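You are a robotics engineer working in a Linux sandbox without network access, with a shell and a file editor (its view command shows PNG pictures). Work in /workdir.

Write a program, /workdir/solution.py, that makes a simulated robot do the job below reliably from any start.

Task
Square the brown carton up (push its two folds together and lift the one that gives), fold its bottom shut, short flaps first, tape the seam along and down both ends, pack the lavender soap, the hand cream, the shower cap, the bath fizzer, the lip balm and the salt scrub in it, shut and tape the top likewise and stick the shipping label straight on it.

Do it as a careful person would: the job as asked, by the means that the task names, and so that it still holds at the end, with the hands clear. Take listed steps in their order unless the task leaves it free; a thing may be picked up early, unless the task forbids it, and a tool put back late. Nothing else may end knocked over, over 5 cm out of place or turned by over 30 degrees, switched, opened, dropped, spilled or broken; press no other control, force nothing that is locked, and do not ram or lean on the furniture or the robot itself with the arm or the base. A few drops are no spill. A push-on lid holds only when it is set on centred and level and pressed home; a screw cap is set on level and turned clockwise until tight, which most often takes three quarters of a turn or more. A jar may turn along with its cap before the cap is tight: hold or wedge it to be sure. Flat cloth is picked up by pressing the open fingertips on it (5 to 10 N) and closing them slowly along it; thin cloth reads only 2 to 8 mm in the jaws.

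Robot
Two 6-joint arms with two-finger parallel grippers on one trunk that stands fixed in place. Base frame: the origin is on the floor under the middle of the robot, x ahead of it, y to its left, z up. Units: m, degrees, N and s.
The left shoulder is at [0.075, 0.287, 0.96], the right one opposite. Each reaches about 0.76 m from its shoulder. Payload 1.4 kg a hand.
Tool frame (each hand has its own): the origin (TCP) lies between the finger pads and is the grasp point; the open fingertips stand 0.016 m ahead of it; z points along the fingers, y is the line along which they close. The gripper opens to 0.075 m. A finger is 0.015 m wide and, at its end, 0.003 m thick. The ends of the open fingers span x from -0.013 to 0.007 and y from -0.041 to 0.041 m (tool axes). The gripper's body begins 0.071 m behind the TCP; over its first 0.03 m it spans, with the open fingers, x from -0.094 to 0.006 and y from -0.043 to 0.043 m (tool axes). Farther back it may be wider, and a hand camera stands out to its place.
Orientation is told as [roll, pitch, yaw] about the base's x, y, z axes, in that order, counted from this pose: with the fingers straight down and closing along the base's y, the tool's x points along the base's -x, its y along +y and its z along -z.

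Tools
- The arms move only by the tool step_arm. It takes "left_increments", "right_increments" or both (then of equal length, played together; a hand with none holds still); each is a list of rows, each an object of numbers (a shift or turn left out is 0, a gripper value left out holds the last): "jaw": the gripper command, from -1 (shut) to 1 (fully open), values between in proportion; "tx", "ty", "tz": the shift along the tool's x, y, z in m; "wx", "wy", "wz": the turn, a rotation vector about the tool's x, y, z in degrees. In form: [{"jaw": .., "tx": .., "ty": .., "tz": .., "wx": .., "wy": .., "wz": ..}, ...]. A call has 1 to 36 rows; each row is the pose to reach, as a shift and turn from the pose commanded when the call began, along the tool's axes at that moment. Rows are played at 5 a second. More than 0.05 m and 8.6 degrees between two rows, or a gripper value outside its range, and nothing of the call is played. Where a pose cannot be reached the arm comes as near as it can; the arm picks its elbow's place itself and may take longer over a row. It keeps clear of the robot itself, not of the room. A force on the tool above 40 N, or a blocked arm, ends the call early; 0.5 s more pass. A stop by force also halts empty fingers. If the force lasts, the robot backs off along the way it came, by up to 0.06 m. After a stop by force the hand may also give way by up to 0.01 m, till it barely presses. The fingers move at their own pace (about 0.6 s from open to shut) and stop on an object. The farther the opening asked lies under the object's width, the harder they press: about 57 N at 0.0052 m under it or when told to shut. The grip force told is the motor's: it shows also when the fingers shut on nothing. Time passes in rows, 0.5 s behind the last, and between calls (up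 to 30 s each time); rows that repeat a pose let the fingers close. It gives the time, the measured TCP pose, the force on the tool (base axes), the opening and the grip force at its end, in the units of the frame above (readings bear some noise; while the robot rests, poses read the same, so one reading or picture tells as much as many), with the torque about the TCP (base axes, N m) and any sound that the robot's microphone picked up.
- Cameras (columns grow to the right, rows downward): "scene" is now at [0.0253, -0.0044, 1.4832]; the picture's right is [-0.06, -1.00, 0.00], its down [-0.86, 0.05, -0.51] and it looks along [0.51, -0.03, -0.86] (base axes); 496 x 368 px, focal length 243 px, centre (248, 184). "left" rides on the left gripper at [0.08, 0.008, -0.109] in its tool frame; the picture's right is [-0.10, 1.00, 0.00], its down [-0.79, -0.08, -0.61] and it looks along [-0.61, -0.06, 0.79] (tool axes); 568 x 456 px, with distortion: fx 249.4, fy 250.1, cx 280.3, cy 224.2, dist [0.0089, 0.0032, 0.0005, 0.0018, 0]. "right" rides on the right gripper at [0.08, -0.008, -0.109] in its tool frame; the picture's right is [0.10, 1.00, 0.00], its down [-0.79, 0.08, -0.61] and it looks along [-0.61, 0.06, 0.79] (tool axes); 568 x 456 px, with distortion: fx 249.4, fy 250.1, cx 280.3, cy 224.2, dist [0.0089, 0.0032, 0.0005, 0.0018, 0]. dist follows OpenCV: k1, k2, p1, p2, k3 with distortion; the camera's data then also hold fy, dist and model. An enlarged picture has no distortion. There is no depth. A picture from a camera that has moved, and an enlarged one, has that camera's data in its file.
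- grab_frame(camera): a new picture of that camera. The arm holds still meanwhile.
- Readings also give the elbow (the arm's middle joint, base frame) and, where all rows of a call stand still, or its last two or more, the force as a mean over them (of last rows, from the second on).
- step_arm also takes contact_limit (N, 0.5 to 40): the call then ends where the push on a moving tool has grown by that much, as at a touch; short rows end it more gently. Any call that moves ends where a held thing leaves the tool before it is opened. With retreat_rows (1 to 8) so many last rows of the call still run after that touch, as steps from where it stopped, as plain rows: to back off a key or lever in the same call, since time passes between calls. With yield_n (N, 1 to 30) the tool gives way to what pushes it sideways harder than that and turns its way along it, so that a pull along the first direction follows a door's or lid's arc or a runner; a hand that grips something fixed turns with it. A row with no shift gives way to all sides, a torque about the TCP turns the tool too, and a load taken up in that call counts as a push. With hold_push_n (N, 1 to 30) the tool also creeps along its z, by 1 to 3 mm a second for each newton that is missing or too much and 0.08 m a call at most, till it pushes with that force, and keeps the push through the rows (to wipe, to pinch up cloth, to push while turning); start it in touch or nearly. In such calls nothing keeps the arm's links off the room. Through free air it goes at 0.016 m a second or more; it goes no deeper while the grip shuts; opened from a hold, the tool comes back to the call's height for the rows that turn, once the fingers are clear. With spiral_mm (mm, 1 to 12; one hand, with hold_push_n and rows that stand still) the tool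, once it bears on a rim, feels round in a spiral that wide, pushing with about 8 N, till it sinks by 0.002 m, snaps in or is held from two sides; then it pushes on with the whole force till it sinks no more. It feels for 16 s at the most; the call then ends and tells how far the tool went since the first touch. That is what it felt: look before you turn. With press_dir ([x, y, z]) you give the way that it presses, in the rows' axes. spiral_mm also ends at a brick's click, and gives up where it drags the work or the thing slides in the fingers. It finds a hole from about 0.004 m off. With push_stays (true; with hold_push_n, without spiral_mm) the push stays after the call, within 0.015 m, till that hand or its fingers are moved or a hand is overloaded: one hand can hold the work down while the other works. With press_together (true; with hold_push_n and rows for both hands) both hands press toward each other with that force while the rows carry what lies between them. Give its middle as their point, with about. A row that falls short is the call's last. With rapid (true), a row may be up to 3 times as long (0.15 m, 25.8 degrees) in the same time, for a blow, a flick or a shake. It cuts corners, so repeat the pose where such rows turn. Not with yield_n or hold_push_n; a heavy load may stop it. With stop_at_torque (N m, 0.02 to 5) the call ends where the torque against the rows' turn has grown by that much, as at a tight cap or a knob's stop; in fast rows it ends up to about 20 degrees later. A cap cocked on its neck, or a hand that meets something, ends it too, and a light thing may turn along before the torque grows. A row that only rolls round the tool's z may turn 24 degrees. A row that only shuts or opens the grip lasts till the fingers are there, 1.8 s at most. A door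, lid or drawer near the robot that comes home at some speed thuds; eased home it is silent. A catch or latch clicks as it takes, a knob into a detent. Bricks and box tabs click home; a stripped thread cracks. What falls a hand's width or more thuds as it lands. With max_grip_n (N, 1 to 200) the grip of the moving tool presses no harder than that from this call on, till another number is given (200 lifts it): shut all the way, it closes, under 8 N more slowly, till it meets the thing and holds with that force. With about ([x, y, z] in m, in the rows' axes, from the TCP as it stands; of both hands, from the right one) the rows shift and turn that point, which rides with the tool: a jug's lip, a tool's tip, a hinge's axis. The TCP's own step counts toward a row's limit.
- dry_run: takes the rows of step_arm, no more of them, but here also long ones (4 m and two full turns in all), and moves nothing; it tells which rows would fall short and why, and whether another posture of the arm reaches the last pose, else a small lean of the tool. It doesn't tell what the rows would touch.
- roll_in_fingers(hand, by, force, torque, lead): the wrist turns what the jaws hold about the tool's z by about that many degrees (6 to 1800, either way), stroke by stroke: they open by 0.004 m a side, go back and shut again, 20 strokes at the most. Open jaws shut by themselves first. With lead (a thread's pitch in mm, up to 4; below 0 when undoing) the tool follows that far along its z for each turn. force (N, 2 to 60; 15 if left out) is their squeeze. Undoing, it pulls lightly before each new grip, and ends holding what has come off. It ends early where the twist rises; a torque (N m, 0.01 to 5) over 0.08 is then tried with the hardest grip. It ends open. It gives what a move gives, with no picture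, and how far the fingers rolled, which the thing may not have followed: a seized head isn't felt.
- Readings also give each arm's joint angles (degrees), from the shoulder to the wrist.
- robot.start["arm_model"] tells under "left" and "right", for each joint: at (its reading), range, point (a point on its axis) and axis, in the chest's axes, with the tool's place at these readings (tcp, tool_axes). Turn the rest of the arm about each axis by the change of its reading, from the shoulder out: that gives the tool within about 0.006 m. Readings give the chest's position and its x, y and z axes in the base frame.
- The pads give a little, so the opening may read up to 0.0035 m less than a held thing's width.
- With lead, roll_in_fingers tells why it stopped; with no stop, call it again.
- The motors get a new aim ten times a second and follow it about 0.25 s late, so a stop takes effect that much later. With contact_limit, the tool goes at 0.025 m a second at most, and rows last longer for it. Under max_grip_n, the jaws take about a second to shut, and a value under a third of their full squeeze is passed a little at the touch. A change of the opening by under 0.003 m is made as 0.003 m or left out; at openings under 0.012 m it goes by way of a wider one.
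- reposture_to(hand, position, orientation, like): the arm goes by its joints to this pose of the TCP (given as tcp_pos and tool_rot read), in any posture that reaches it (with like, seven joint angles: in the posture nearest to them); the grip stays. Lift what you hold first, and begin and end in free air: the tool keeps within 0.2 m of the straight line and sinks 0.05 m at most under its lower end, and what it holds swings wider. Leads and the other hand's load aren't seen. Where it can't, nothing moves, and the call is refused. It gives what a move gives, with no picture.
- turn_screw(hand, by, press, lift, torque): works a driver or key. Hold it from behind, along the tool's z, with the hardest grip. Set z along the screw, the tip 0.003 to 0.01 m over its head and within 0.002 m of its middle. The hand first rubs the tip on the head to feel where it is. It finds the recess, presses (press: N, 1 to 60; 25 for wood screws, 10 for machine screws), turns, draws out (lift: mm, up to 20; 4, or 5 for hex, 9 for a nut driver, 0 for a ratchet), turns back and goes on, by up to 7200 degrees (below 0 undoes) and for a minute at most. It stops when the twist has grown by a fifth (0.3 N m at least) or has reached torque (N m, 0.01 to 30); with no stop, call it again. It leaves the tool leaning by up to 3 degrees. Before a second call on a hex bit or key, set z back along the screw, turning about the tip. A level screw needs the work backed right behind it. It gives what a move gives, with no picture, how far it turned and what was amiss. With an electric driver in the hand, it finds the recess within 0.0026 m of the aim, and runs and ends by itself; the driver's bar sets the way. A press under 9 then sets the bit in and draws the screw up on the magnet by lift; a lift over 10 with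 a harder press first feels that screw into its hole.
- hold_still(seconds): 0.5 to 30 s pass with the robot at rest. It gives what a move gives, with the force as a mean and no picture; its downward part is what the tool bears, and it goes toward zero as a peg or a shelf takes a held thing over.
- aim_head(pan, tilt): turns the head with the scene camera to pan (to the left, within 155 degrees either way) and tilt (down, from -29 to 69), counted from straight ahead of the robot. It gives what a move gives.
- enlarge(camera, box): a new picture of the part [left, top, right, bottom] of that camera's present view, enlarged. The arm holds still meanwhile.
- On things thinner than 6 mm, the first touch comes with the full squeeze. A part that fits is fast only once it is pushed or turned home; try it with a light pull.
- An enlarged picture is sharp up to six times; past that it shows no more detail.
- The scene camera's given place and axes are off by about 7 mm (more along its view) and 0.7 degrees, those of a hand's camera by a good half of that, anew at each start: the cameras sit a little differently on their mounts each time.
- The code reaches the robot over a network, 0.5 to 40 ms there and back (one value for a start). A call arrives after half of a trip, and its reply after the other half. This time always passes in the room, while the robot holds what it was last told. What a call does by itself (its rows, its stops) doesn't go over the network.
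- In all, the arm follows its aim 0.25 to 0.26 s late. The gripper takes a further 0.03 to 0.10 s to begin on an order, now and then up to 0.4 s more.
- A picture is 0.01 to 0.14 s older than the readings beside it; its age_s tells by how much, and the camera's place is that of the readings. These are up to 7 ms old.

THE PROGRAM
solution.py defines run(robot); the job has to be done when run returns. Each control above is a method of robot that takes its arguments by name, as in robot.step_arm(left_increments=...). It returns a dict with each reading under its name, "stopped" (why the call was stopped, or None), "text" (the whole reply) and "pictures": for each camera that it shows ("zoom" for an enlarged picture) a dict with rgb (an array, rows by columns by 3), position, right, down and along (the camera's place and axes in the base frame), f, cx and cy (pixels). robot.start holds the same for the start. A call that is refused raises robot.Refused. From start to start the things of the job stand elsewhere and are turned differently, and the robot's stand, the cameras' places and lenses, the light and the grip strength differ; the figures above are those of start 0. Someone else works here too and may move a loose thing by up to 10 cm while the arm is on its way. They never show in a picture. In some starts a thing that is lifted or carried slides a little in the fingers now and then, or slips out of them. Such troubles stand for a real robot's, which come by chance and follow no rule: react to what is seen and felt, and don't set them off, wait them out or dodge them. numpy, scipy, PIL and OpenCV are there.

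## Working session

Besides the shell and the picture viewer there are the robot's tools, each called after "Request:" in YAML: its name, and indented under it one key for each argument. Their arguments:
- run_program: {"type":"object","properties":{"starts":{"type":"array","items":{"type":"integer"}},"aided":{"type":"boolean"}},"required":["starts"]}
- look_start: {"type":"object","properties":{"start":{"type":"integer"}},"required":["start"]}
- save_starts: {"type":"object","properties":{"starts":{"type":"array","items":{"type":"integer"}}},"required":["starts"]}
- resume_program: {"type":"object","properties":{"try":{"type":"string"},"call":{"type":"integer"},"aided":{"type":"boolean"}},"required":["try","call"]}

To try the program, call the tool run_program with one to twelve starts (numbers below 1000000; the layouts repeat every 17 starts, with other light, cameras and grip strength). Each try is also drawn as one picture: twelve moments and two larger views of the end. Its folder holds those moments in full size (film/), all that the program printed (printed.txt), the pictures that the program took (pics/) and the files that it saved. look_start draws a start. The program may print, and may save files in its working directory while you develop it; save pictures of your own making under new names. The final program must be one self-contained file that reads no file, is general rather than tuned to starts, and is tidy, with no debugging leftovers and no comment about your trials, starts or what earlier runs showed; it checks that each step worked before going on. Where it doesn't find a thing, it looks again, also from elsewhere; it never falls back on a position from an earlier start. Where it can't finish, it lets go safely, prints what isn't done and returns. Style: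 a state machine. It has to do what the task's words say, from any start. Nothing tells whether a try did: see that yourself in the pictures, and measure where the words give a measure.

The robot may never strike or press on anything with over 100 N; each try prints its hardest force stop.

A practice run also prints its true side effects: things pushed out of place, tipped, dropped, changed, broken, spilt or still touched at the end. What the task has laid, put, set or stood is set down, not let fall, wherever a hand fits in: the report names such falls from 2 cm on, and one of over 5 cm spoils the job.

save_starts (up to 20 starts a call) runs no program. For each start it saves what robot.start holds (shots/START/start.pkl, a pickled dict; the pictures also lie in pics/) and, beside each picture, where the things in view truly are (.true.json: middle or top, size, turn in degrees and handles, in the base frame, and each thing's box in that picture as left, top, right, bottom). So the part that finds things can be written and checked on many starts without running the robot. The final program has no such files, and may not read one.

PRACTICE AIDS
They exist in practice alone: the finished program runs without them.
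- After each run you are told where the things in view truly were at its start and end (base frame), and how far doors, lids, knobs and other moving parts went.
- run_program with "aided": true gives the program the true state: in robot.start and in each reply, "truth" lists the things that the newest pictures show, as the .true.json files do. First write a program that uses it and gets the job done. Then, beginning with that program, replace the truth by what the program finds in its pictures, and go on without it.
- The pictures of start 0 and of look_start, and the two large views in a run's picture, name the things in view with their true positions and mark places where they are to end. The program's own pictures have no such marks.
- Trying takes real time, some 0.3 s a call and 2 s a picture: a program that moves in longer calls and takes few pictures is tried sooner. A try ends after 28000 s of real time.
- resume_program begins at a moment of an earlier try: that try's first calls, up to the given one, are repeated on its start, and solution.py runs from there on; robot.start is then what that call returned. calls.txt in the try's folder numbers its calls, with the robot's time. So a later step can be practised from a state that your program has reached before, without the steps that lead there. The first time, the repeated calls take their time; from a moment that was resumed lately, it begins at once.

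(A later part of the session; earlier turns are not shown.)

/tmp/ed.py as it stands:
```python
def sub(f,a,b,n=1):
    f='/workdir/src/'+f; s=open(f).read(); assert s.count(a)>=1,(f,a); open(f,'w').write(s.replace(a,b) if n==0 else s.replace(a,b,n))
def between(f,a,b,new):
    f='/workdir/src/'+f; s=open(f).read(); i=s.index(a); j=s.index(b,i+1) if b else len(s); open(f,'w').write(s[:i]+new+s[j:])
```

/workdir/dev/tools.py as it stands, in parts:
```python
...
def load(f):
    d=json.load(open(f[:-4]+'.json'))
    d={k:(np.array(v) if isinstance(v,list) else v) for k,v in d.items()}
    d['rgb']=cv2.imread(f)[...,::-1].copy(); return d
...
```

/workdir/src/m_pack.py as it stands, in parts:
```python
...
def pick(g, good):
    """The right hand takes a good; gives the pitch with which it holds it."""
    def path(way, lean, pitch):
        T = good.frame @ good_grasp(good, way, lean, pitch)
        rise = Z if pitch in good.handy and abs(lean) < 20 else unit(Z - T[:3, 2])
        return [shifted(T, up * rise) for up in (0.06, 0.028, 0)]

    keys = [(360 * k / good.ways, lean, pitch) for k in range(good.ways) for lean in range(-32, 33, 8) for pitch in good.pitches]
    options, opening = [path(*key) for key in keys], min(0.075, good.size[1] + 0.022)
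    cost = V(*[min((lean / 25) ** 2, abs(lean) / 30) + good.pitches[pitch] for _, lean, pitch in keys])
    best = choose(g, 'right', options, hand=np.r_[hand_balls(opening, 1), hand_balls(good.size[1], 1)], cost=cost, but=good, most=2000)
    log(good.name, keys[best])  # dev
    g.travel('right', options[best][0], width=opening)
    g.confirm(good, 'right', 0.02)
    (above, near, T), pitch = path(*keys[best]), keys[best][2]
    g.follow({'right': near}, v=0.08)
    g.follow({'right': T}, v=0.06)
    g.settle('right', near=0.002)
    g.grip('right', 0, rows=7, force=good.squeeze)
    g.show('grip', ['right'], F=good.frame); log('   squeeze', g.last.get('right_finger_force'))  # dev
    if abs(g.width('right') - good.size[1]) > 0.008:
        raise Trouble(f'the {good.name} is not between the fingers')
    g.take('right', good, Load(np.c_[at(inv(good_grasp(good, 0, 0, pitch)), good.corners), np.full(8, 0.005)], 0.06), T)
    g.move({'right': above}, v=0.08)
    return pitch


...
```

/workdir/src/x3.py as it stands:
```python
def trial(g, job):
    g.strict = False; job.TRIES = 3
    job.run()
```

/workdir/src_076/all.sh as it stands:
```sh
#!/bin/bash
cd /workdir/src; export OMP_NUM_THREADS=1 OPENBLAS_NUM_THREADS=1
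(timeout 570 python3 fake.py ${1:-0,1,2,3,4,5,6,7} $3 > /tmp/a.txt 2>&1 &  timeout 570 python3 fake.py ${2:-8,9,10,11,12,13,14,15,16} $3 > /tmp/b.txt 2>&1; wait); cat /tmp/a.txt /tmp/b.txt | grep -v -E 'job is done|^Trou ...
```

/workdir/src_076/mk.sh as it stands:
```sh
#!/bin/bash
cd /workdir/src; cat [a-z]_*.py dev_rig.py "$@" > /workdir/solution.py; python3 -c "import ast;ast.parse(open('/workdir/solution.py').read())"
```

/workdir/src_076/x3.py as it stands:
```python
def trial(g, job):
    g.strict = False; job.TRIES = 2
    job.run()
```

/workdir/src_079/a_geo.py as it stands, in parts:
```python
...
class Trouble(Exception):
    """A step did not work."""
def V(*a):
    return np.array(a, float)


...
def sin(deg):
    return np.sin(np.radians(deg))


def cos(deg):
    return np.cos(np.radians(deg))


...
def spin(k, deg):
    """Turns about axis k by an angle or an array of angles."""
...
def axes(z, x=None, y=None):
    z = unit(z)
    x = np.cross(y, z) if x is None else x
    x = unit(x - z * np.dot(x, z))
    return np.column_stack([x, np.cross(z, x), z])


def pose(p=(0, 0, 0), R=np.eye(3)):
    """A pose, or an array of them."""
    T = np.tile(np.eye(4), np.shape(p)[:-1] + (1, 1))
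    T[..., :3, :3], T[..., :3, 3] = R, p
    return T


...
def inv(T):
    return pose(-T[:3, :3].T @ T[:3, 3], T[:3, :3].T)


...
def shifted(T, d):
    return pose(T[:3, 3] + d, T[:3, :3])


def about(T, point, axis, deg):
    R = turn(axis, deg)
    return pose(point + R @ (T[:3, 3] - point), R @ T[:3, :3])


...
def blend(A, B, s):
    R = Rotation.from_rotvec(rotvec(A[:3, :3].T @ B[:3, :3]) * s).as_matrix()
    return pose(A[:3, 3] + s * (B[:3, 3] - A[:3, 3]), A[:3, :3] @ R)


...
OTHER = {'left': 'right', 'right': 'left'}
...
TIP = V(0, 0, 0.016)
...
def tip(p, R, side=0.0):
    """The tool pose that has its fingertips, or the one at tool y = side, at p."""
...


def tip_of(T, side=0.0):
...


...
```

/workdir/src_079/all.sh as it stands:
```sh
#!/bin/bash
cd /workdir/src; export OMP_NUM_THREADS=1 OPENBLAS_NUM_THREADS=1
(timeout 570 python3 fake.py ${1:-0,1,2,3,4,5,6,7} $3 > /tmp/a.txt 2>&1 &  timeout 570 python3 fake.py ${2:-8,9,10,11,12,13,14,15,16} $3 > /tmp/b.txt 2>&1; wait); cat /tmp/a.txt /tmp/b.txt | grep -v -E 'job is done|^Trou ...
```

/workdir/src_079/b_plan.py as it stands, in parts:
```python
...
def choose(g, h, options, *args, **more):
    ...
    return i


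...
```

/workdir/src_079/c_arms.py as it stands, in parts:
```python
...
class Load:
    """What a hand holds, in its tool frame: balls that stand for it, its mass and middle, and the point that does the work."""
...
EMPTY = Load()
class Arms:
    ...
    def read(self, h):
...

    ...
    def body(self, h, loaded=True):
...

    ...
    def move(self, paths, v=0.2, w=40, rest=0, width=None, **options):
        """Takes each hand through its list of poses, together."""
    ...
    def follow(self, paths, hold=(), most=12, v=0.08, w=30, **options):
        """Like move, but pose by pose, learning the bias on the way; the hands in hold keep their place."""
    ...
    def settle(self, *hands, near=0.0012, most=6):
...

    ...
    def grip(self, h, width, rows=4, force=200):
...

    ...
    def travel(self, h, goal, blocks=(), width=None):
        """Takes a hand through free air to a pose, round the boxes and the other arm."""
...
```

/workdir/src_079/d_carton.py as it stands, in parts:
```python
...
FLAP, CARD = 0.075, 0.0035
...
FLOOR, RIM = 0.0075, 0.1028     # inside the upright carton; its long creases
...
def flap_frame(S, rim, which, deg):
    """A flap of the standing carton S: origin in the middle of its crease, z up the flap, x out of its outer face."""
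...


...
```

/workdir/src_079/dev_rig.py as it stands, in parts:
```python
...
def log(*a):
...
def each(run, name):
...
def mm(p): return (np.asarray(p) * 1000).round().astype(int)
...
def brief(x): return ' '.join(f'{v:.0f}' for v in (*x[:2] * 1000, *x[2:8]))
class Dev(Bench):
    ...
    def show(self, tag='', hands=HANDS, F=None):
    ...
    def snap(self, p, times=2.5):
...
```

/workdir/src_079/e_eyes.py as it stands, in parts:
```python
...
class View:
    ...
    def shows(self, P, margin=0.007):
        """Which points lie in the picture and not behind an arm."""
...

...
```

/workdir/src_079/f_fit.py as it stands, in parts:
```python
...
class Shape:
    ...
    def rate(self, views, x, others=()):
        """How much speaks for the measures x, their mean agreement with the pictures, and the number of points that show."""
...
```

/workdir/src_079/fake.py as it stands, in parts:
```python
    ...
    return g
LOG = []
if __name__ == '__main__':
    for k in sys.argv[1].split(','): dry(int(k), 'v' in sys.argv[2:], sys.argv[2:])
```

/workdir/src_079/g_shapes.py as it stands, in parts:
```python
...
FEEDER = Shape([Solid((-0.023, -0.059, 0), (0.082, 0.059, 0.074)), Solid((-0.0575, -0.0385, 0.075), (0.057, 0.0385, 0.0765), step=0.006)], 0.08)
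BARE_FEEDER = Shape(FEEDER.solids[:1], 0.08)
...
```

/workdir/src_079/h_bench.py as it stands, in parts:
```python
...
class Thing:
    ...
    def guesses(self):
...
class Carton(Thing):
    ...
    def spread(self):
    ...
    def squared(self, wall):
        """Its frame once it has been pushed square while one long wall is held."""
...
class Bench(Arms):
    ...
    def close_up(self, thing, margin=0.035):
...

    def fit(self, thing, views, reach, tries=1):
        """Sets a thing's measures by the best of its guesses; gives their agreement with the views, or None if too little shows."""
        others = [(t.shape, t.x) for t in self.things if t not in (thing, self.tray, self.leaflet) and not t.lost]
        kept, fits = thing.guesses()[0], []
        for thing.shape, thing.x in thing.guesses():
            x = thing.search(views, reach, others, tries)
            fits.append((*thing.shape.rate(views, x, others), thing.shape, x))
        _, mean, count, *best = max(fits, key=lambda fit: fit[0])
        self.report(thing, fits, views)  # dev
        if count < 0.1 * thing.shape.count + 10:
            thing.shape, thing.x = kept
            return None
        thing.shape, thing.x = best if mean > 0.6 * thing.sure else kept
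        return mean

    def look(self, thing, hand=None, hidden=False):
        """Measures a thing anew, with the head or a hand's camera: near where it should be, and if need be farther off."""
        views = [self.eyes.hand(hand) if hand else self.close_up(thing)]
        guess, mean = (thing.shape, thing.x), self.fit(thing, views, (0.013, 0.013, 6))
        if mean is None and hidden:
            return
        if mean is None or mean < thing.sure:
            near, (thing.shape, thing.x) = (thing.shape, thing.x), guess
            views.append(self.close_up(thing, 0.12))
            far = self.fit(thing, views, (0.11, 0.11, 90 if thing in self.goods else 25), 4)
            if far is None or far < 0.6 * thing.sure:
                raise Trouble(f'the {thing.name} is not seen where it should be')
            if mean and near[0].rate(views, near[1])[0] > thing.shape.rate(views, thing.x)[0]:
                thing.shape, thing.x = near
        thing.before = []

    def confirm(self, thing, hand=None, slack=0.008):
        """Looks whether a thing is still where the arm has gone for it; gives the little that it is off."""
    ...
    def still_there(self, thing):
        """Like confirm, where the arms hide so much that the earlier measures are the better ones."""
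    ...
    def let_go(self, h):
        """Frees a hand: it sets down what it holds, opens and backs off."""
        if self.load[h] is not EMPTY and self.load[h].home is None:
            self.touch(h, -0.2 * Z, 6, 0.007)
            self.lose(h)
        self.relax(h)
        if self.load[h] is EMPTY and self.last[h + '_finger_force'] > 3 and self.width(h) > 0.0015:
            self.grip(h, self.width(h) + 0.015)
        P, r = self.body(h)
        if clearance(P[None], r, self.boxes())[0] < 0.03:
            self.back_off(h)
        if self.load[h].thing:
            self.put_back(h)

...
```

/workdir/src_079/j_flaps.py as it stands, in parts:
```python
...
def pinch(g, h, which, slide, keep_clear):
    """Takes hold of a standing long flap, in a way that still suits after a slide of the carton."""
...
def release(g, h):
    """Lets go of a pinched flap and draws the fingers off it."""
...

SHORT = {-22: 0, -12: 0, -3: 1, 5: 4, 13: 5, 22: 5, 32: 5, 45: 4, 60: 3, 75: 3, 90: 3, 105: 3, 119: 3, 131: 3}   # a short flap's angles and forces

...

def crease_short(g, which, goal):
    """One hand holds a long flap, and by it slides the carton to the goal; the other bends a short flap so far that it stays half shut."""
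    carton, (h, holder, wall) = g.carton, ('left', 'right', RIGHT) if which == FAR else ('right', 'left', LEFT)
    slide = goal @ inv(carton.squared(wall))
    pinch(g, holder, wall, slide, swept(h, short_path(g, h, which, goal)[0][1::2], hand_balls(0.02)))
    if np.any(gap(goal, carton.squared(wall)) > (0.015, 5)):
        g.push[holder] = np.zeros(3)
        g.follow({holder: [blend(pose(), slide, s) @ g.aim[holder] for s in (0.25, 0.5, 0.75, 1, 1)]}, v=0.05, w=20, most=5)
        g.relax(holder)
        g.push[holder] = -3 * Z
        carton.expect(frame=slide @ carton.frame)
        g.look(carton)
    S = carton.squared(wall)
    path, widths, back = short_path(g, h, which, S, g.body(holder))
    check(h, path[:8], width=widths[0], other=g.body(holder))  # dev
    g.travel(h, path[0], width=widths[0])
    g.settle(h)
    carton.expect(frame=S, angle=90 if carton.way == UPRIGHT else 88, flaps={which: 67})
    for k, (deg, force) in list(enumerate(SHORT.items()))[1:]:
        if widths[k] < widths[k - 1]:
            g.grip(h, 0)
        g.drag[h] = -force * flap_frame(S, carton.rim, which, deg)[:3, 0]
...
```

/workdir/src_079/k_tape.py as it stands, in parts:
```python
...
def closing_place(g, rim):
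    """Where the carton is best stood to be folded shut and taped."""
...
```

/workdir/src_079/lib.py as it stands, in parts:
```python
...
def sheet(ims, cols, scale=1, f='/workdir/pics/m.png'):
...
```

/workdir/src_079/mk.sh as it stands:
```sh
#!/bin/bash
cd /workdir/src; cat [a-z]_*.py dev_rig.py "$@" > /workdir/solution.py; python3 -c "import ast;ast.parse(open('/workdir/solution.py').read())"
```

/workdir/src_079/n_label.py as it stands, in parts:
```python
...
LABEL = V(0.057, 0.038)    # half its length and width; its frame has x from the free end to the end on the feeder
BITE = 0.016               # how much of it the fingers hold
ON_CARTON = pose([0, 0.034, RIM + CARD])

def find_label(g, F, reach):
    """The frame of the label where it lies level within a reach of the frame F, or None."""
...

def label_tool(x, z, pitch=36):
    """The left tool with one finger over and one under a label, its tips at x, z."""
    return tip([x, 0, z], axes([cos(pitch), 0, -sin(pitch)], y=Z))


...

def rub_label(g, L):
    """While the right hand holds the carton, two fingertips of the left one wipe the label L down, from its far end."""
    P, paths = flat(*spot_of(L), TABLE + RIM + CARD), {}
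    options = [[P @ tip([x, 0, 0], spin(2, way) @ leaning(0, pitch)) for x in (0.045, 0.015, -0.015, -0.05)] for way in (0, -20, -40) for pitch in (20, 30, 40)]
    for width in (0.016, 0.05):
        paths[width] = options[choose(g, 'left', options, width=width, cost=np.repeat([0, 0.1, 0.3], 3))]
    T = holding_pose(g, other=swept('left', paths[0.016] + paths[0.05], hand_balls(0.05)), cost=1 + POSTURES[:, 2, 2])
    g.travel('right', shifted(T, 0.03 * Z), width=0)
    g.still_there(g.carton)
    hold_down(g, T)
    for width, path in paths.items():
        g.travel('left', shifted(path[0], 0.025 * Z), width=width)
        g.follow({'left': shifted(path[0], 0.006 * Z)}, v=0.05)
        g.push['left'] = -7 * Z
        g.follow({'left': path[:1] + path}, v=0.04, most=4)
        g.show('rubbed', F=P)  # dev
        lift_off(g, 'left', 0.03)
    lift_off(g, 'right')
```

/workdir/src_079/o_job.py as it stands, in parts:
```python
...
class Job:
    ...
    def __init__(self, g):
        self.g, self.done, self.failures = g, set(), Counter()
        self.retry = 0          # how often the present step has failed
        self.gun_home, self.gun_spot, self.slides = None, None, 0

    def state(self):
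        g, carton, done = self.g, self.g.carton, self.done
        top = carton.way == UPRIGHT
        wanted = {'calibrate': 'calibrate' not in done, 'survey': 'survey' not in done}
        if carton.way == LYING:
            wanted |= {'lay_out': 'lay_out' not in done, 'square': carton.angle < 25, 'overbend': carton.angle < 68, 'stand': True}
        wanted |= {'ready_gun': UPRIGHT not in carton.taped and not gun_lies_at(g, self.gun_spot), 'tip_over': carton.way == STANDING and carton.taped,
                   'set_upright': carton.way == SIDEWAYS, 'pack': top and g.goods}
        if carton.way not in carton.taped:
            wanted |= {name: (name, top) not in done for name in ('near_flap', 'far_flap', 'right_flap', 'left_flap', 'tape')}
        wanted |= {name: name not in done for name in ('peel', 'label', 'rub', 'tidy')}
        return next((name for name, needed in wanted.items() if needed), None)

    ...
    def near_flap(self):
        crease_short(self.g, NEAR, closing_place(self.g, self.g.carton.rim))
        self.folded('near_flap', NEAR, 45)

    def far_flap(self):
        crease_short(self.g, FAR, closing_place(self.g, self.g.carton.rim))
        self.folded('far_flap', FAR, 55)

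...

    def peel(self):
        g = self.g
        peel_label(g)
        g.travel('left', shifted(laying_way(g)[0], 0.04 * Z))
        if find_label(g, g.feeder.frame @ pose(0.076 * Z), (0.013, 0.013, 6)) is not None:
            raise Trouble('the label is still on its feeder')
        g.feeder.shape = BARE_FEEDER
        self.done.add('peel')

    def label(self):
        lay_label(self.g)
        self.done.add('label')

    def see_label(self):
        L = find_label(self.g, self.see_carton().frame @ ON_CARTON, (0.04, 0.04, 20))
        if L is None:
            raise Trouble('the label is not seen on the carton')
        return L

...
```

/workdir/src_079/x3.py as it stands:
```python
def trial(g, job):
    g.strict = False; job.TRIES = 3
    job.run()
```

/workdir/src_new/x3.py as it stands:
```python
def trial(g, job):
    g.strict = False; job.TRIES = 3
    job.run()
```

View /workdir/pics/m.png

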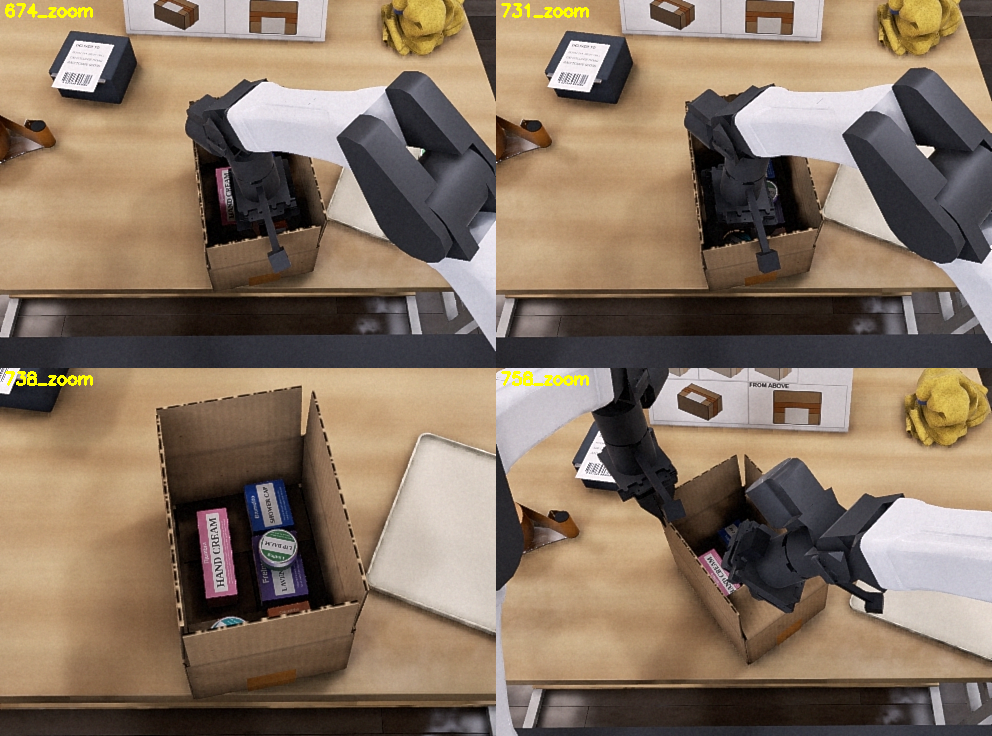

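```bash
cd /workdir; sed -n '378,402p' runs/079_start3/log.txt | cut -c1-170; echo; sed -n '270,300p' runs/079_start7/log.txt | cut -c1-170;  echo; sed -n '325,345p' runs/079_start12/log.txt | cut -c1-170
```

```text
      [613] see carton: 315 51 20 90 -5 4 2 -0 r0.63 n239 | true 314 47 18 90 -5 1 1 1
[620] over r [-75 -30  67] e[1 1 0] 0d F[-2 -2  1] w41
[626] down r [-80 -29  40] e[-4  2  9] 1d F[ 0 -2 -7] w41
      [627] snap 314 47 18 90 nan nan -1 1
   above slot 15
== pack call 630 t 834 cpu 129
   choose pick right 2318 room 32 clear 6 apart 60
lip balm (315.0, 0, 5)
      [632] see lip balm: 285 -223 0 0 0 0 r0.77 n55 | true 286 -224 -171
[635] grip r [-3 -1 -6] e[-3 -1  2] 1d F[  0   3 -23] w25
   squeeze 3.6
TROUBLE pack the lip balm is not between the fingers
[635]  l [301 329 982] e[ 1 -1 -2] 0d F[ 0 -1  0] w35 | r [ 282 -225  748] e[-3 -1  2] 1d F[  0   3 -23] w25
   choose back_off right 15 room 33 clear 3 apart 60
      [640] see label feeder: 541 332 8 r0.85 n205 | true 543 332 8
      [641] see carton: 316 49 18 90 -4 1 0 0 r0.61 n484 | true 314 47 18 90 nan nan nan nan
      [642] see tray: 351 -212 9 r0.81 n165 
      [643] see leaflet: 725 163 -11 r0.87 n215 
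      [644] see salt scrub: 285 -141 0 0 0 0 r0.89 n66 | true 284 -141 -171
      [645] see lip balm: 268 -233 0 0 0 0 r0.09 n58 | true 346 -303 -174
      [646] see lip balm: 347 -302 0 0 0 0 r0.68 n116 | true 346 -303 -174
      [647] see tape gun: 386 514 -51 r0.84 n276 | true 385 514 -50
== pack call 647 t 852 cpu 135
   choose pick right 50 room 47 clear 6 apart 60
lip balm (0.0, 0, 5)

      [469] snap 386 -17 32 90 0 1 nan 0
   choose off_flap left 6 room 21 clear 60 apart 60
      [474] see carton: 388 -23 31 90 -7 1 0 -0 r0.69 n428 (229) (20) | true 386 -23 31 90 nan 1 0 0
== pack call 474 t 620 cpu 94
   choose pick right 51 room 16 clear 10 apart 60
lavender soap (0.0, 0, 18)
      [476] see lavender soap: 541 -249 -45 0 0 0 r0.90 n92 | true 543 -249 134
[483] grip r [34 -1 10] e[10 -1 16] 2d F[  3   8 -32] w0
   squeeze 6.6
TROUBLE pack the lavender soap is not between the fingers
[483]  l [300 328 983] e[ 0 -2 -1] 0d F[ 0 -1  0] w35 | r [ 565 -274  768] e[ 6 -7 16] 2d F[  8   4 -32] w0
   choose back_off right 11 room 20 clear 13 apart 60
      [487] see label feeder: 648 264 -3 r0.90 n205 | true 651 266 -3
      [488] see carton: 388 -23 31 90 -7 1 0 -0 r0.68 n428 | true 386 -23 31 90 nan nan nan nan
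      [489] see tray: 445 -267 -49 r0.89 n132 
      [490] see leaflet: 830 39 -1 r0.71 n240 
      [491] see lavender soap: 545 -250 -44 0 0 0 r0.93 n116 | true 546 -249 136
      [492] see hand cream: 471 -295 -51 0 0 0 r0.91 n125 | true 471 -294 128
      [493] see salt scrub: 473 -172 0 0 0 0 r0.77 n51 | true 473 -172 131
      [494] see shower cap: 421 -367 -45 0 0 0 r0.93 n101 | true 421 -365 134
      [495] see bath fizzer: 344 -281 -51 0 0 0 r0.85 n89 | true 345 -279 128
      [496] see lip balm: 399 -216 0 0 0 0 r0.63 n58 | true 403 -217 131
      [497] see lip balm: 403 -218 0 0 0 0 r0.66 n116 | true 403 -217 131
      [498] see tape gun: 531 430 -54 r0.85 n276 
== pack call 498 t 643 cpu 101
   choose pick right 51 room 15 clear 10 apart 60
lavender soap (0.0, 0, 18)
      [500] see lavender soap: 544 -249 -44 0 0 0 r0.87 n91 | true 546 -249 136
[503] grip r [26  1 -7] e[ 2  1 -1] 0d F[2 3 0] w48
   squeeze 30.8
      [505] see carton: 388 -23 31 90 -7 1 -0 -0 r0.69 n428 | true 386 -23 31 90 nan nan nan 0

      [535] see carton: 376 24 10 90 -2 6 2 -3 r0.66 n367 | true 373 24 10 90 -4 6 0 -3
[544] over r [35 34 60] e[ 0 -1 -1] 0d F[-2 -1 -1] w31
[551] down r [35 35 20] e[0 0 0] 0d F[ 1  0 -1] w31
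      [552] snap 373 24 10 90 nan 6 nan nan
   above slot 1
== pack call 555 t 744 cpu 119
   choose pick right 69 room 48 clear 9 apart 60
shower cap (0.0, 0, 30)
      [557] see shower cap: 393 -160 -20 0 0 0 r0.95 n79 | true 390 -165 -20
   call 559 | stopped in row 3 (right hand): the force on the tool passed its limit at 44 N (the readings are from after the stop); the commanded pose is now the measured
TROUBLE pack stopped in row 3 (right hand): the force on the tool passed its limit at 44 N (the readings are from after the stop); the commanded pose is now the measured 
[559]  l [300 329 982] e[ 0 -1 -2] 1d F[0 0 0] w35 | r [ 392 -162  773] e[0 0 0] 0d F[ 0 -2 -5] w67
   choose back_off right 5 room 49 clear 20 apart 60
      [564] see label feeder: 638 333 -9 r0.87 n184 | true 640 334 -9
      [565] see carton: 378 24 10 90 -3 6 -1 -3 r0.61 n475 | true 373 24 10 90 nan nan nan nan
      [566] see tray: 415 -260 -23 r0.86 n160 
      [567] see leaflet: 796 84 -3 r0.79 n240 
      [568] see salt scrub: 436 -358 0 0 0 0 r0.79 n67 | true 435 -357 -23
      [569] see shower cap: 381 -157 -23 0 0 0 r0.16 n101 | true 381 -211 -23
      [570] see shower cap: 382 -212 -23 0 0 0 r0.86 n196 | true 381 -211 -23
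      [571] see bath fizzer: 505 -206 -26 0 0 0 r0.93 n92 | true 505 -206 -26
```

```bash
cd /workdir; sed -n '474,504p' runs/079_start7/calls.txt | tr '\n' ';'; python3 - <<'E'
exec(open('/workdir/src/lib.py').read())
ims=[]
for n,name,way,x0,x,true,v in each('079_start7','fits'):
    if n in (476,500): 
        T,f,c,arms,png=v[0]; ims.append(cv2.imdecode(png,1)); print(n,mm(T[:3,3]),T[:3,2].round(3))
sheet(ims,2,0.9)
for n,name,way,x0,x,true,v in each('079_start7','fits'):
    if name in('tray','hand cream','lavender soap') and n<501: print(n,name,brief(x),None if true is None else brief(true))
E
```

```text
474 620.0 s enlarge;475 623.9 s step_arm;476 623.9 s grab_frame;477 625.4 s step_arm;478 626.5 s step_arm;479 627.3 s step_arm;480 628.0 s step_arm;481 628.7 s step_arm;482 629.4 s step_arm;483 634.0 s step_arm;484 636.3 s step_arm;485 640.4 s step_arm;486 643.2 s step_arm;487 643.2 s enlarge;488 643.6 s enlarge;489 645.2 s enlarge;490 645.5 s enlarge;491 645.9 s enlarge;492 646.3 s enlarge;493 646.6 s enlarge;494 647.1 s enlarge;495 647.5 s enlarge;496 647.8 s enlarge;497 648.1 s enlarge;498 648.9 s enlarge;499 653.7 s step_arm;500 653.7 s grab_frame;501 655.1 s step_arm;502 656.2 s step_arm;503 658.2 s step_arm;504 659.5 s step_arm;476 [ 470 -188  906] [ 0.625 -0.535 -0.569]
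500 [ 473 -190  905] [ 0.641 -0.519 -0.566]
52 tray 444 -269 -49 None
53 tray 444 -267 -49 None
56 lavender soap 542 -250 -45 0 0 0 543 -249 134
57 lavender soap 543 -250 -45 0 0 0 543 -249 134
58 hand cream 469 -295 -52 0 0 0 470 -294 128
59 hand cream 469 -296 -52 0 0 0 470 -294 128
476 lavender soap 541 -249 -45 0 0 0 543 -249 134
489 tray 445 -267 -49 None
491 lavender soap 545 -250 -44 0 0 0 546 -249 136
492 hand cream 471 -295 -51 0 0 0 471 -294 128
500 lavender soap 544 -249 -44 0 0 0 546 -249 136
```

View /workdir/pics/m.png

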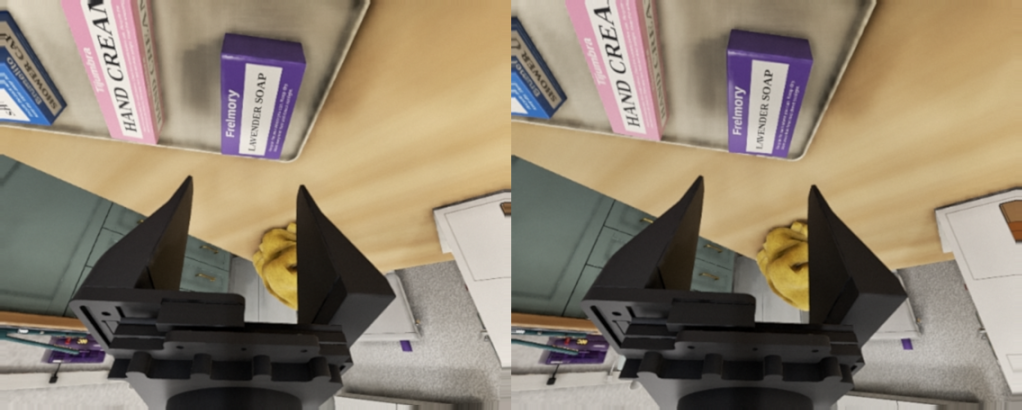

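```bash
cd /workdir/src; cat /tmp/ed.py || cp ../dev/ed.py /tmp/ed.py; cat > /tmp/e1.py <<'E'
exec(open('/tmp/ed.py').read())
sub('h_bench.py','''    def fit(self, thing, views, reach, tries=1):
        """Sets a thing's measures by the best of its guesses; gives their agreement with the views, or None if too little shows."""
        others = [(t.shape, t.x) for t in self.things if t not in (thing, self.tray, self.leaflet) and not t.lost]
        kept, fits = thing.guesses()[0], []
''','''    def fit(self, thing, views, reach, tries=1, earlier=()):
        """Sets a thing's measures by the best of its guesses; gives their agreement with the views, or None if too little shows."""
        others = [(t.shape, t.x) for t in self.things if t not in (thing, self.tray, self.leaflet) and not t.lost]
        kept, fits = thing.guesses()[0], [(*shape.rate(views, x, others), shape, x) for shape, x in earlier]
''')
sub('h_bench.py','''            near, (thing.shape, thing.x) = (thing.shape, thing.x), guess
            views.append(self.close_up(thing, 0.12))
            far = self.fit(thing, views, (0.11, 0.11, 90 if thing in self.goods else 25), 4)
            if far is None or far < 0.6 * thing.sure:
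                raise Trouble(f'the {thing.name} is not seen where it should be')
            if mean and near[0].rate(views, near[1])[0] > thing.shape.rate(views, thing.x)[0]:
                thing.shape, thing.x = near
''','''            near, (thing.shape, thing.x) = (thing.shape, thing.x), guess
            views.append(self.close_up(thing, 0.12))
            if (self.fit(thing, views, (0.11, 0.11, 90 if thing in self.goods else 25), 4, [near]) or 0) < 0.6 * thing.sure:
                raise Trouble(f'the {thing.name} is not seen where it should be')
''')
sub('h_bench.py','''        if self.load[h] is not EMPTY and self.load[h].home is None:''','''        if self.load[h].mass and self.load[h].home is None:''')
sub('m_pack.py','''    g.follow({'right': T}, v=0.06)
''','''    g.follow({'right': T}, v=0.06, contact_limit=18)
''')
sub('j_flaps.py','''SHORT = {''','''def spread(g, h, which):
    """Bends a long flap outward, so that the short flaps can pass it."""
    F = flap_frame(g.carton.squared(which), g.carton.rim, which, 0)
    pinch(g, h, which, about(pose(), F[:3, 3], F[:3, 1], 24), g.body(OTHER[h]))
    g.push[h] = np.zeros(3)
    for T in [about(g.aim[h], F[:3, 3], F[:3, 1], deg) for deg in (12, 24, 24, 6)]:
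        g.follow({h: T}, hold=[OTHER[h]], most=8)
        g.show('spread', F=g.carton.frame); g.snap(F[:3, 3])  # dev
    release(g, h)


SHORT = {''')
sub('j_flaps.py','''def crease_short(g, which, goal):''','''def crease_short(g, which, goal, doubt):''')
sub('j_flaps.py','''    slide = goal @ inv(carton.squared(wall))
''','''    slide, in_the_way = goal @ inv(carton.squared(wall)), carton.flaps[(wall + 2) % 4] + doubt > 2
''')
sub('j_flaps.py','''    S = carton.squared(wall)
    path,''','''    if in_the_way:
        spread(g, h, (wall + 2) % 4)
    S = carton.squared(wall)
    path,''')
sub('o_job.py','NEAR, closing_place(self.g, self.g.carton.rim))','NEAR, closing_place(self.g, self.g.carton.rim), 3 * self.retry)')
sub('o_job.py','FAR, closing_place(self.g, self.g.carton.rim))','FAR, closing_place(self.g, self.g.carton.rim), 3 * self.retry)')
between('n_label.py','def label_tool(','def rub_label','''def label_grip(g):
    """Axes for the left tool, in the label's frame, with one finger over it and one under it, that suit the feeder and the carton."""
    keys = [(pitch, swing) for pitch in (36, 42) for swing in range(0, 33, 4)]
    grips = [axes([cos(pitch), 0, -sin(pitch)], y=Z) @ spin(1, -swing) for pitch, swing in keys]
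    best = choose(g, 'left', [peeling_way(g, R) + [shifted(T, 0.015 * Z) for T in laying_way(g, R)] for R in grips], width=0.028,
                  cost=V(*[(pitch - 36) / 60 + swing / 250 for pitch, swing in keys]), but=g.feeder)
    log('   label grip', keys[best])  # dev
    return grips[best]


def peeling_way(g, R):
    """To the label's free end, up with it till it lies along the fingers, and away."""
    steps = (-0.04, -0.002), (0, -0.002), (0.003, 0.011), (-0.005, 0.014), (-0.02, 0.03), (-0.05, 0.06), (-0.08, 0.1)
    return [g.feeder.frame @ ON_FEEDER @ tip([BITE - LABEL[0] + x, 0, z], R) for x, z in steps]


def peel_label(g, R):
    """Pinches the label's free end and draws it off the feeder."""
    g.travel('left', peeling_way(g, R)[0], width=0.028)
    g.confirm(g.feeder, 'left', 0.015)
    way = peeling_way(g, R)
    g.settle('left')
    g.follow({'left': [blend(way[0], way[1], 0.6), way[1]]}, v=0.05)
    g.show('at label', ['left'], F=g.feeder.frame)  # dev
    g.move({'left': way[2]}, v=0.03)
    g.show('raised', ['left'], F=g.feeder.frame); g.snap(tip_of(way[1]), 4)  # dev
    g.grip('left', 0, rows=5)
    g.show('label', ['left'], F=g.feeder.frame); g.snap(tip_of(way[1]), 4)  # dev
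    hanging = [TIP + reach * R.T @ V(R[0, 2] / R[1, 0] * 0 + cos(40), 0, -sin(40)) + side * R[1] for reach in (0.05, 0.09) for side in (-0.028, 0.028)]
    g.load['left'], g.feeder.shape = Load(np.c_[hanging, np.full(4, 0.01)]), BARE_FEEDER
    g.move({'left': way[3:]}, v=0.05)
    g.snap(tip_of(way[-1]), 3)  # dev


def laying_way(g, R):
    """Down to where the label's far end meets the carton, round that end till it lies, and away."""
    free = 2 * LABEL[0] - BITE + 0.002
    steps = [(LABEL[0] - np.sqrt(free ** 2 - min(z, 0.068) ** 2), z) for z in (0.108, 0.088, 0.068, 0.05, 0.03, 0.015, 0.009)]
    return [g.carton.frame @ ON_CARTON @ tip([x, 0, z], R) for x, z in steps + [(-0.07, 0.011), (-0.095, 0.05)]]


def lay_label(g, R):
    """Sets the label's far end on the carton beside the seam, lays the rest down from there, and draws the fingers off."""
    way = laying_way(g, R)
    P = g.carton.frame @ ON_CARTON  # dev
    g.travel('left', way[0])
    g.still_there(g.carton)
    g.follow({'left': way[1:3]}, v=0.05)
    g.settle('left')
    g.snap(P[:3, 3], 3)  # dev
    g.follow({'left': way[3:7]}, v=0.04)
    g.show('laid', ['left'], F=P); g.snap(P[:3, 3], 3)  # dev
    g.load['left'] = EMPTY
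    g.grip('left', 0.008)
    g.move({'left': way[7:]}, v=0.04)
    g.snap(P[:3, 3], 3)  # dev


''')
sub('n_label.py','''    hanging = [TIP + reach * R.T @ V(R[0, 2] / R[1, 0] * 0 + cos(40), 0, -sin(40)) + side * R[1] for reach in (0.05, 0.09) for side in (-0.028, 0.028)]
''','''    hanging = [TIP + V(reach * cos(40), side, -reach * sin(40)) @ R for reach in (0.05, 0.09) for side in (-0.028, 0.028)]
''')
sub('n_label.py','ON_CARTON = pose([0, 0.034, RIM + CARD])','ON_FEEDER, ON_CARTON = pose(0.076 * Z), pose([0, 0.034, RIM + CARD])')
between('o_job.py','    def peel(self):','    def see_label','''    def peel(self):
        g = self.g
        if g.load['left'] is EMPTY:
            self.label_axes = label_grip(g)
            peel_label(g, self.label_axes)
        g.travel('left', laying_way(g, self.label_axes)[0])
        if find_label(g, g.feeder.frame @ ON_FEEDER, (0.013, 0.013, 6)) is not None:
            g.load['left'], g.feeder.shape = EMPTY, FEEDER
            raise Trouble('the label is still on its feeder')
        self.done.add('peel')

    def label(self):
        lay_label(self.g, self.label_axes)

''')
sub('o_job.py','''        wanted |= {name: name not in done for name in ('peel', 'label', 'rub', 'tidy')}''','''        wanted |= {'peel': 'peel' not in done, 'label': g.load['left'] is not EMPTY, 'rub': 'rub' not in done, 'tidy': 'tidy' not in done}''')
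sub('o_job.py','self.gun_home, self.gun_spot, self.slides = None, None, 0','self.gun_home, self.gun_spot, self.label_axes, self.slides = None, None, None, 0')
E
python3 /tmp/e1.py; grep -n "label_tool" *.py; sed -n 1,20p n_label.py
```

```text
def sub(f,a,b,n=1):
    f='/workdir/src/'+f; s=open(f).read(); assert s.count(a)>=1,(f,a); open(f,'w').write(s.replace(a,b) if n==0 else s.replace(a,b,n))
def between(f,a,b,new):
    f='/workdir/src/'+f; s=open(f).read(); i=s.index(a); j=s.index(b,i+1) if b else len(s); open(f,'w').write(s[:i]+new+s[j:])
# --------------------------------------------------------------- labelling

LABEL = V(0.057, 0.038)    # half its length and width; its frame has x from the free end to the end on the feeder
BITE = 0.016               # how much of it the fingers hold
ON_FEEDER, ON_CARTON = pose(0.076 * Z), pose([0, 0.034, RIM + CARD])


def find_label(g, F, reach):
    """The frame of the label where it lies level within a reach of the frame F, or None."""
    shape, view = Shape([Solid((*-LABEL, 0), (*LABEL, 0.001), step=0.004).above(0.0005)], 0.07), g.eyes.head(F[:3, 3], 0.12)
    x = shape.search([view], np.r_[spot_of(F), F[2, 3] - TABLE], reach, [0.002], tries=6)
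    L, rim = shape.frames(x[None])[0, 0], shape.solids[0].points
    inside, outside = (view.colour(at(L, rim * size)).min(1) for size in (0.88, 1.15))
    log('   label', brief(np.r_[x[:3], 1000 * x[3]]), 'near', brief(spot_of(F)), V(*shape.rate([view], x)[1:]).round(2), np.percentile(inside / outside, 35).round(2), truths({t['name']: t for t in g.fresh}).get('label feeder'))  # dev
    return L if shape.rate([view], x)[1] > 0.5 and np.percentile(inside / outside, 35) > 1.3 else None


def label_grip(g):
    """Axes for the left tool, in the label's frame, with one finger over it and one under it, that suit the feeder and the carton."""
    keys = [(pitch, swing) for pitch in (36, 42) for swing in range(0, 33, 4)]
```

```bash
cd /workdir/src; python3 - <<'E'
exec(open('/tmp/ed.py').read())
sub('fake.py','LOG = []\n','''LOG = []
if os.environ.get('DOUBT'):
    cs_ = crease_short
    def crease_short(g, which, goal, doubt): cs_(g, which, goal, 5)
''')
E
DOUBT=1 ./all.sh 4,12,2,6 15,3,11,0
```

```text
--- 4 high 1.08 | square 352 79 13 | overbend 383 -52 13 | far_flap 390 20 32 | pack^ 364 -6 30 | far_flap^ 408 -5 31
    far_flap: l apart 13@pinch 
--- 12 high 1.08 | square 440 199 -11 | overbend 423 110 -11 | far_flap 396 60 33 | pack^ 356 13 12 | far_flap^ 407 70 36
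    overbend: l room 2@overbend 
--- 2 high 1.23 | square 417 232 -3 | overbend 410 112 -3 | far_flap 381 54 33 | pack^ 332 21 30 | far_flap^ 403 66 34
--- 6 high 1.08 | square 422 97 -2 | overbend 421 82 -2 | far_flap 427 7 34 | pack^ 398 -42 32 | far_flap^ 427 7 34
    far_flap: l apart 15@pinch 
--- 15 high 1.08 | square 347 203 10 | overbend 371 70 10 | far_flap 422 57 37 | pack^ 315 38 18 | far_flap^ 422 57 37
    tip_over: l clear 4@travel:carry/label feeder 
    pack^: r clear 3@pick/bath fizzer 
--- 3 high 1.08 | square 364 217 15 | overbend 396 102 15 | far_flap 375 77 33 | pack^ 317 38 17 | far_flap^ 406 84 37
--- 11 high 1.08 | square 387 107 15 | overbend 391 93 15 | far_flap 390 20 32 | pack^ 364 -6 30 | far_flap^ 407 15 33
    far_flap: l apart 13@pinch 
--- 0 high 1.08 | square 416 177 -0 | overbend 415 102 -0 | far_flap 429 12 34 | pack^ 399 -44 31 | far_flap^ 429 12 34
    near_flap: l apart 11@crease_short , r apart 11@crease_short 
    far_flap: l apart 15@pinch 
    right_flap: l apart 15@leave 
```

```bash
cd /workdir/src; ./mk.sh x3.py && grep -c "def spread" ../solution.py; ls ../runs | tail -5
```

```text
3
078_start15
079_start12
079_start3
079_start4
079_start7
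```

```bash
cd /workdir/src; sed -i "s/def spread(g, h, which)/def splay(g, h, which)/; s/        spread(g, h, /        splay(g, h, /; s/g.show('spread'/g.show('splay'/" j_flaps.py; grep -n "splay\|spread" j_flaps.py; ./mk.sh x3.py
```

```text
36:def splay(g, h, which):
43:        g.show('splay', F=g.carton.frame); g.snap(F[:3, 3])  # dev
88:        splay(g, h, (wall + 2) % 4)
```

Request:
resume_program:
  try: "079_start12"
  call: 719
  aided: true

```text
start 12: the program ran to its end; ended at 1331 s after 287 calls; force stops 1, the hardest at 44 N; side effects: none; picture: runs/080_start12/film.png
truly, at the start (base frame, m): lavender soap middle [0.33, -0.315, 0.758], turned -20.0 degrees; brown carton inside top [0.439, 0.195, 0.818], turned -117.0 degrees; hand cream middle [0.378, -0.243, 0.759], turned -26.0 degrees; shower cap middle [0.393, -0.157, 0.757], turned -20.0 degrees; bath fizzer middle [0.499, -0.202, 0.762], turned -26.0 degrees; lip balm middle [0.472, -0.284, 0.754], turned -23.0 degrees; salt scrub middle [0.428, -0.354, 0.762], turned -23.0 degrees; shipping label middle [0.64, 0.334, 0.815], turned -99.0 degrees; gift tray middle [0.41, -0.257, 0.745], turned -23.0 degrees; brown carton back bottom flap middle [0.332, 0.081, 0.751], turned to 0.0 degrees (shut 90.0, open 0.0); brown carton right bottom flap middle [0.319, 0.048, 0.744], turned to -0.0 degrees (shut 90.0, open 0.0); brown carton right top flap middle [0.471, -0.029, 0.744], turned to -0.0 degrees (shut 90.0, open 0.0); brown carton right wall middle [0.395, 0.009, 0.744], turned to 2.0 degrees (shut 90.0, open 0.0); brown carton back wall middle [0.411, 0.041, 0.751], turned to 178.0 degrees (shut 90.0, open 0.0); brown carton front bottom flap middle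 [0.4, 0.215, 0.742], turned to 0.0 degrees (shut 90.0, open 0.0); brown carton back top flap middle [0.49, 0.0, 0.751], turned to 0.0 degrees (shut 90.0, open 0.0)
truly, at the end (base frame, m): brown carton middle [0.375, 0.132, 0.792], turned 39.0 degrees; shipping label middle [0.406, 0.099, 0.845], turned -51.0 degrees
truly, parts that move: brown carton back bottom flap turns from 90 (shut) to 0 (open) degrees: 0 at the start, -37.7 to 90.3 on the way, 90 at the end; brown carton right bottom flap turns from 90 (shut) to 0 (open) degrees: -0 at the start, -0 to 120.1 on the way, 89.7 at the end; brown carton right top flap turns from 90 (shut) to 0 (open) degrees: -0 at the start, -18.2 to 132 on the way, 90 at the end; brown carton right wall turns from 90 (shut) to 0 (open) degrees: 2 at the start, 2 to 135 on the way, 88.9 at the end; brown carton back wall turns from 90 (shut) to 0 (open) degrees: 178 at the start, 45 to 178 on the way, 91.1 at the end; brown carton front bottom flap turns from 90 (shut) to 0 (open) degrees: 0 at the start, -1.8 to 90.3 on the way, 90 at the end; brown carton back top flap turns from 90 (shut) to 0 (open) degrees: 0 at the start, -12.3 to 90.3 on the way, 90.3 at the end; brown carton front top flap turns from 90 (shut) to 0 (open) degrees: 0 at the start, -23.6 to 90.3 on the way, 90.2 at the end
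The job is done.
```

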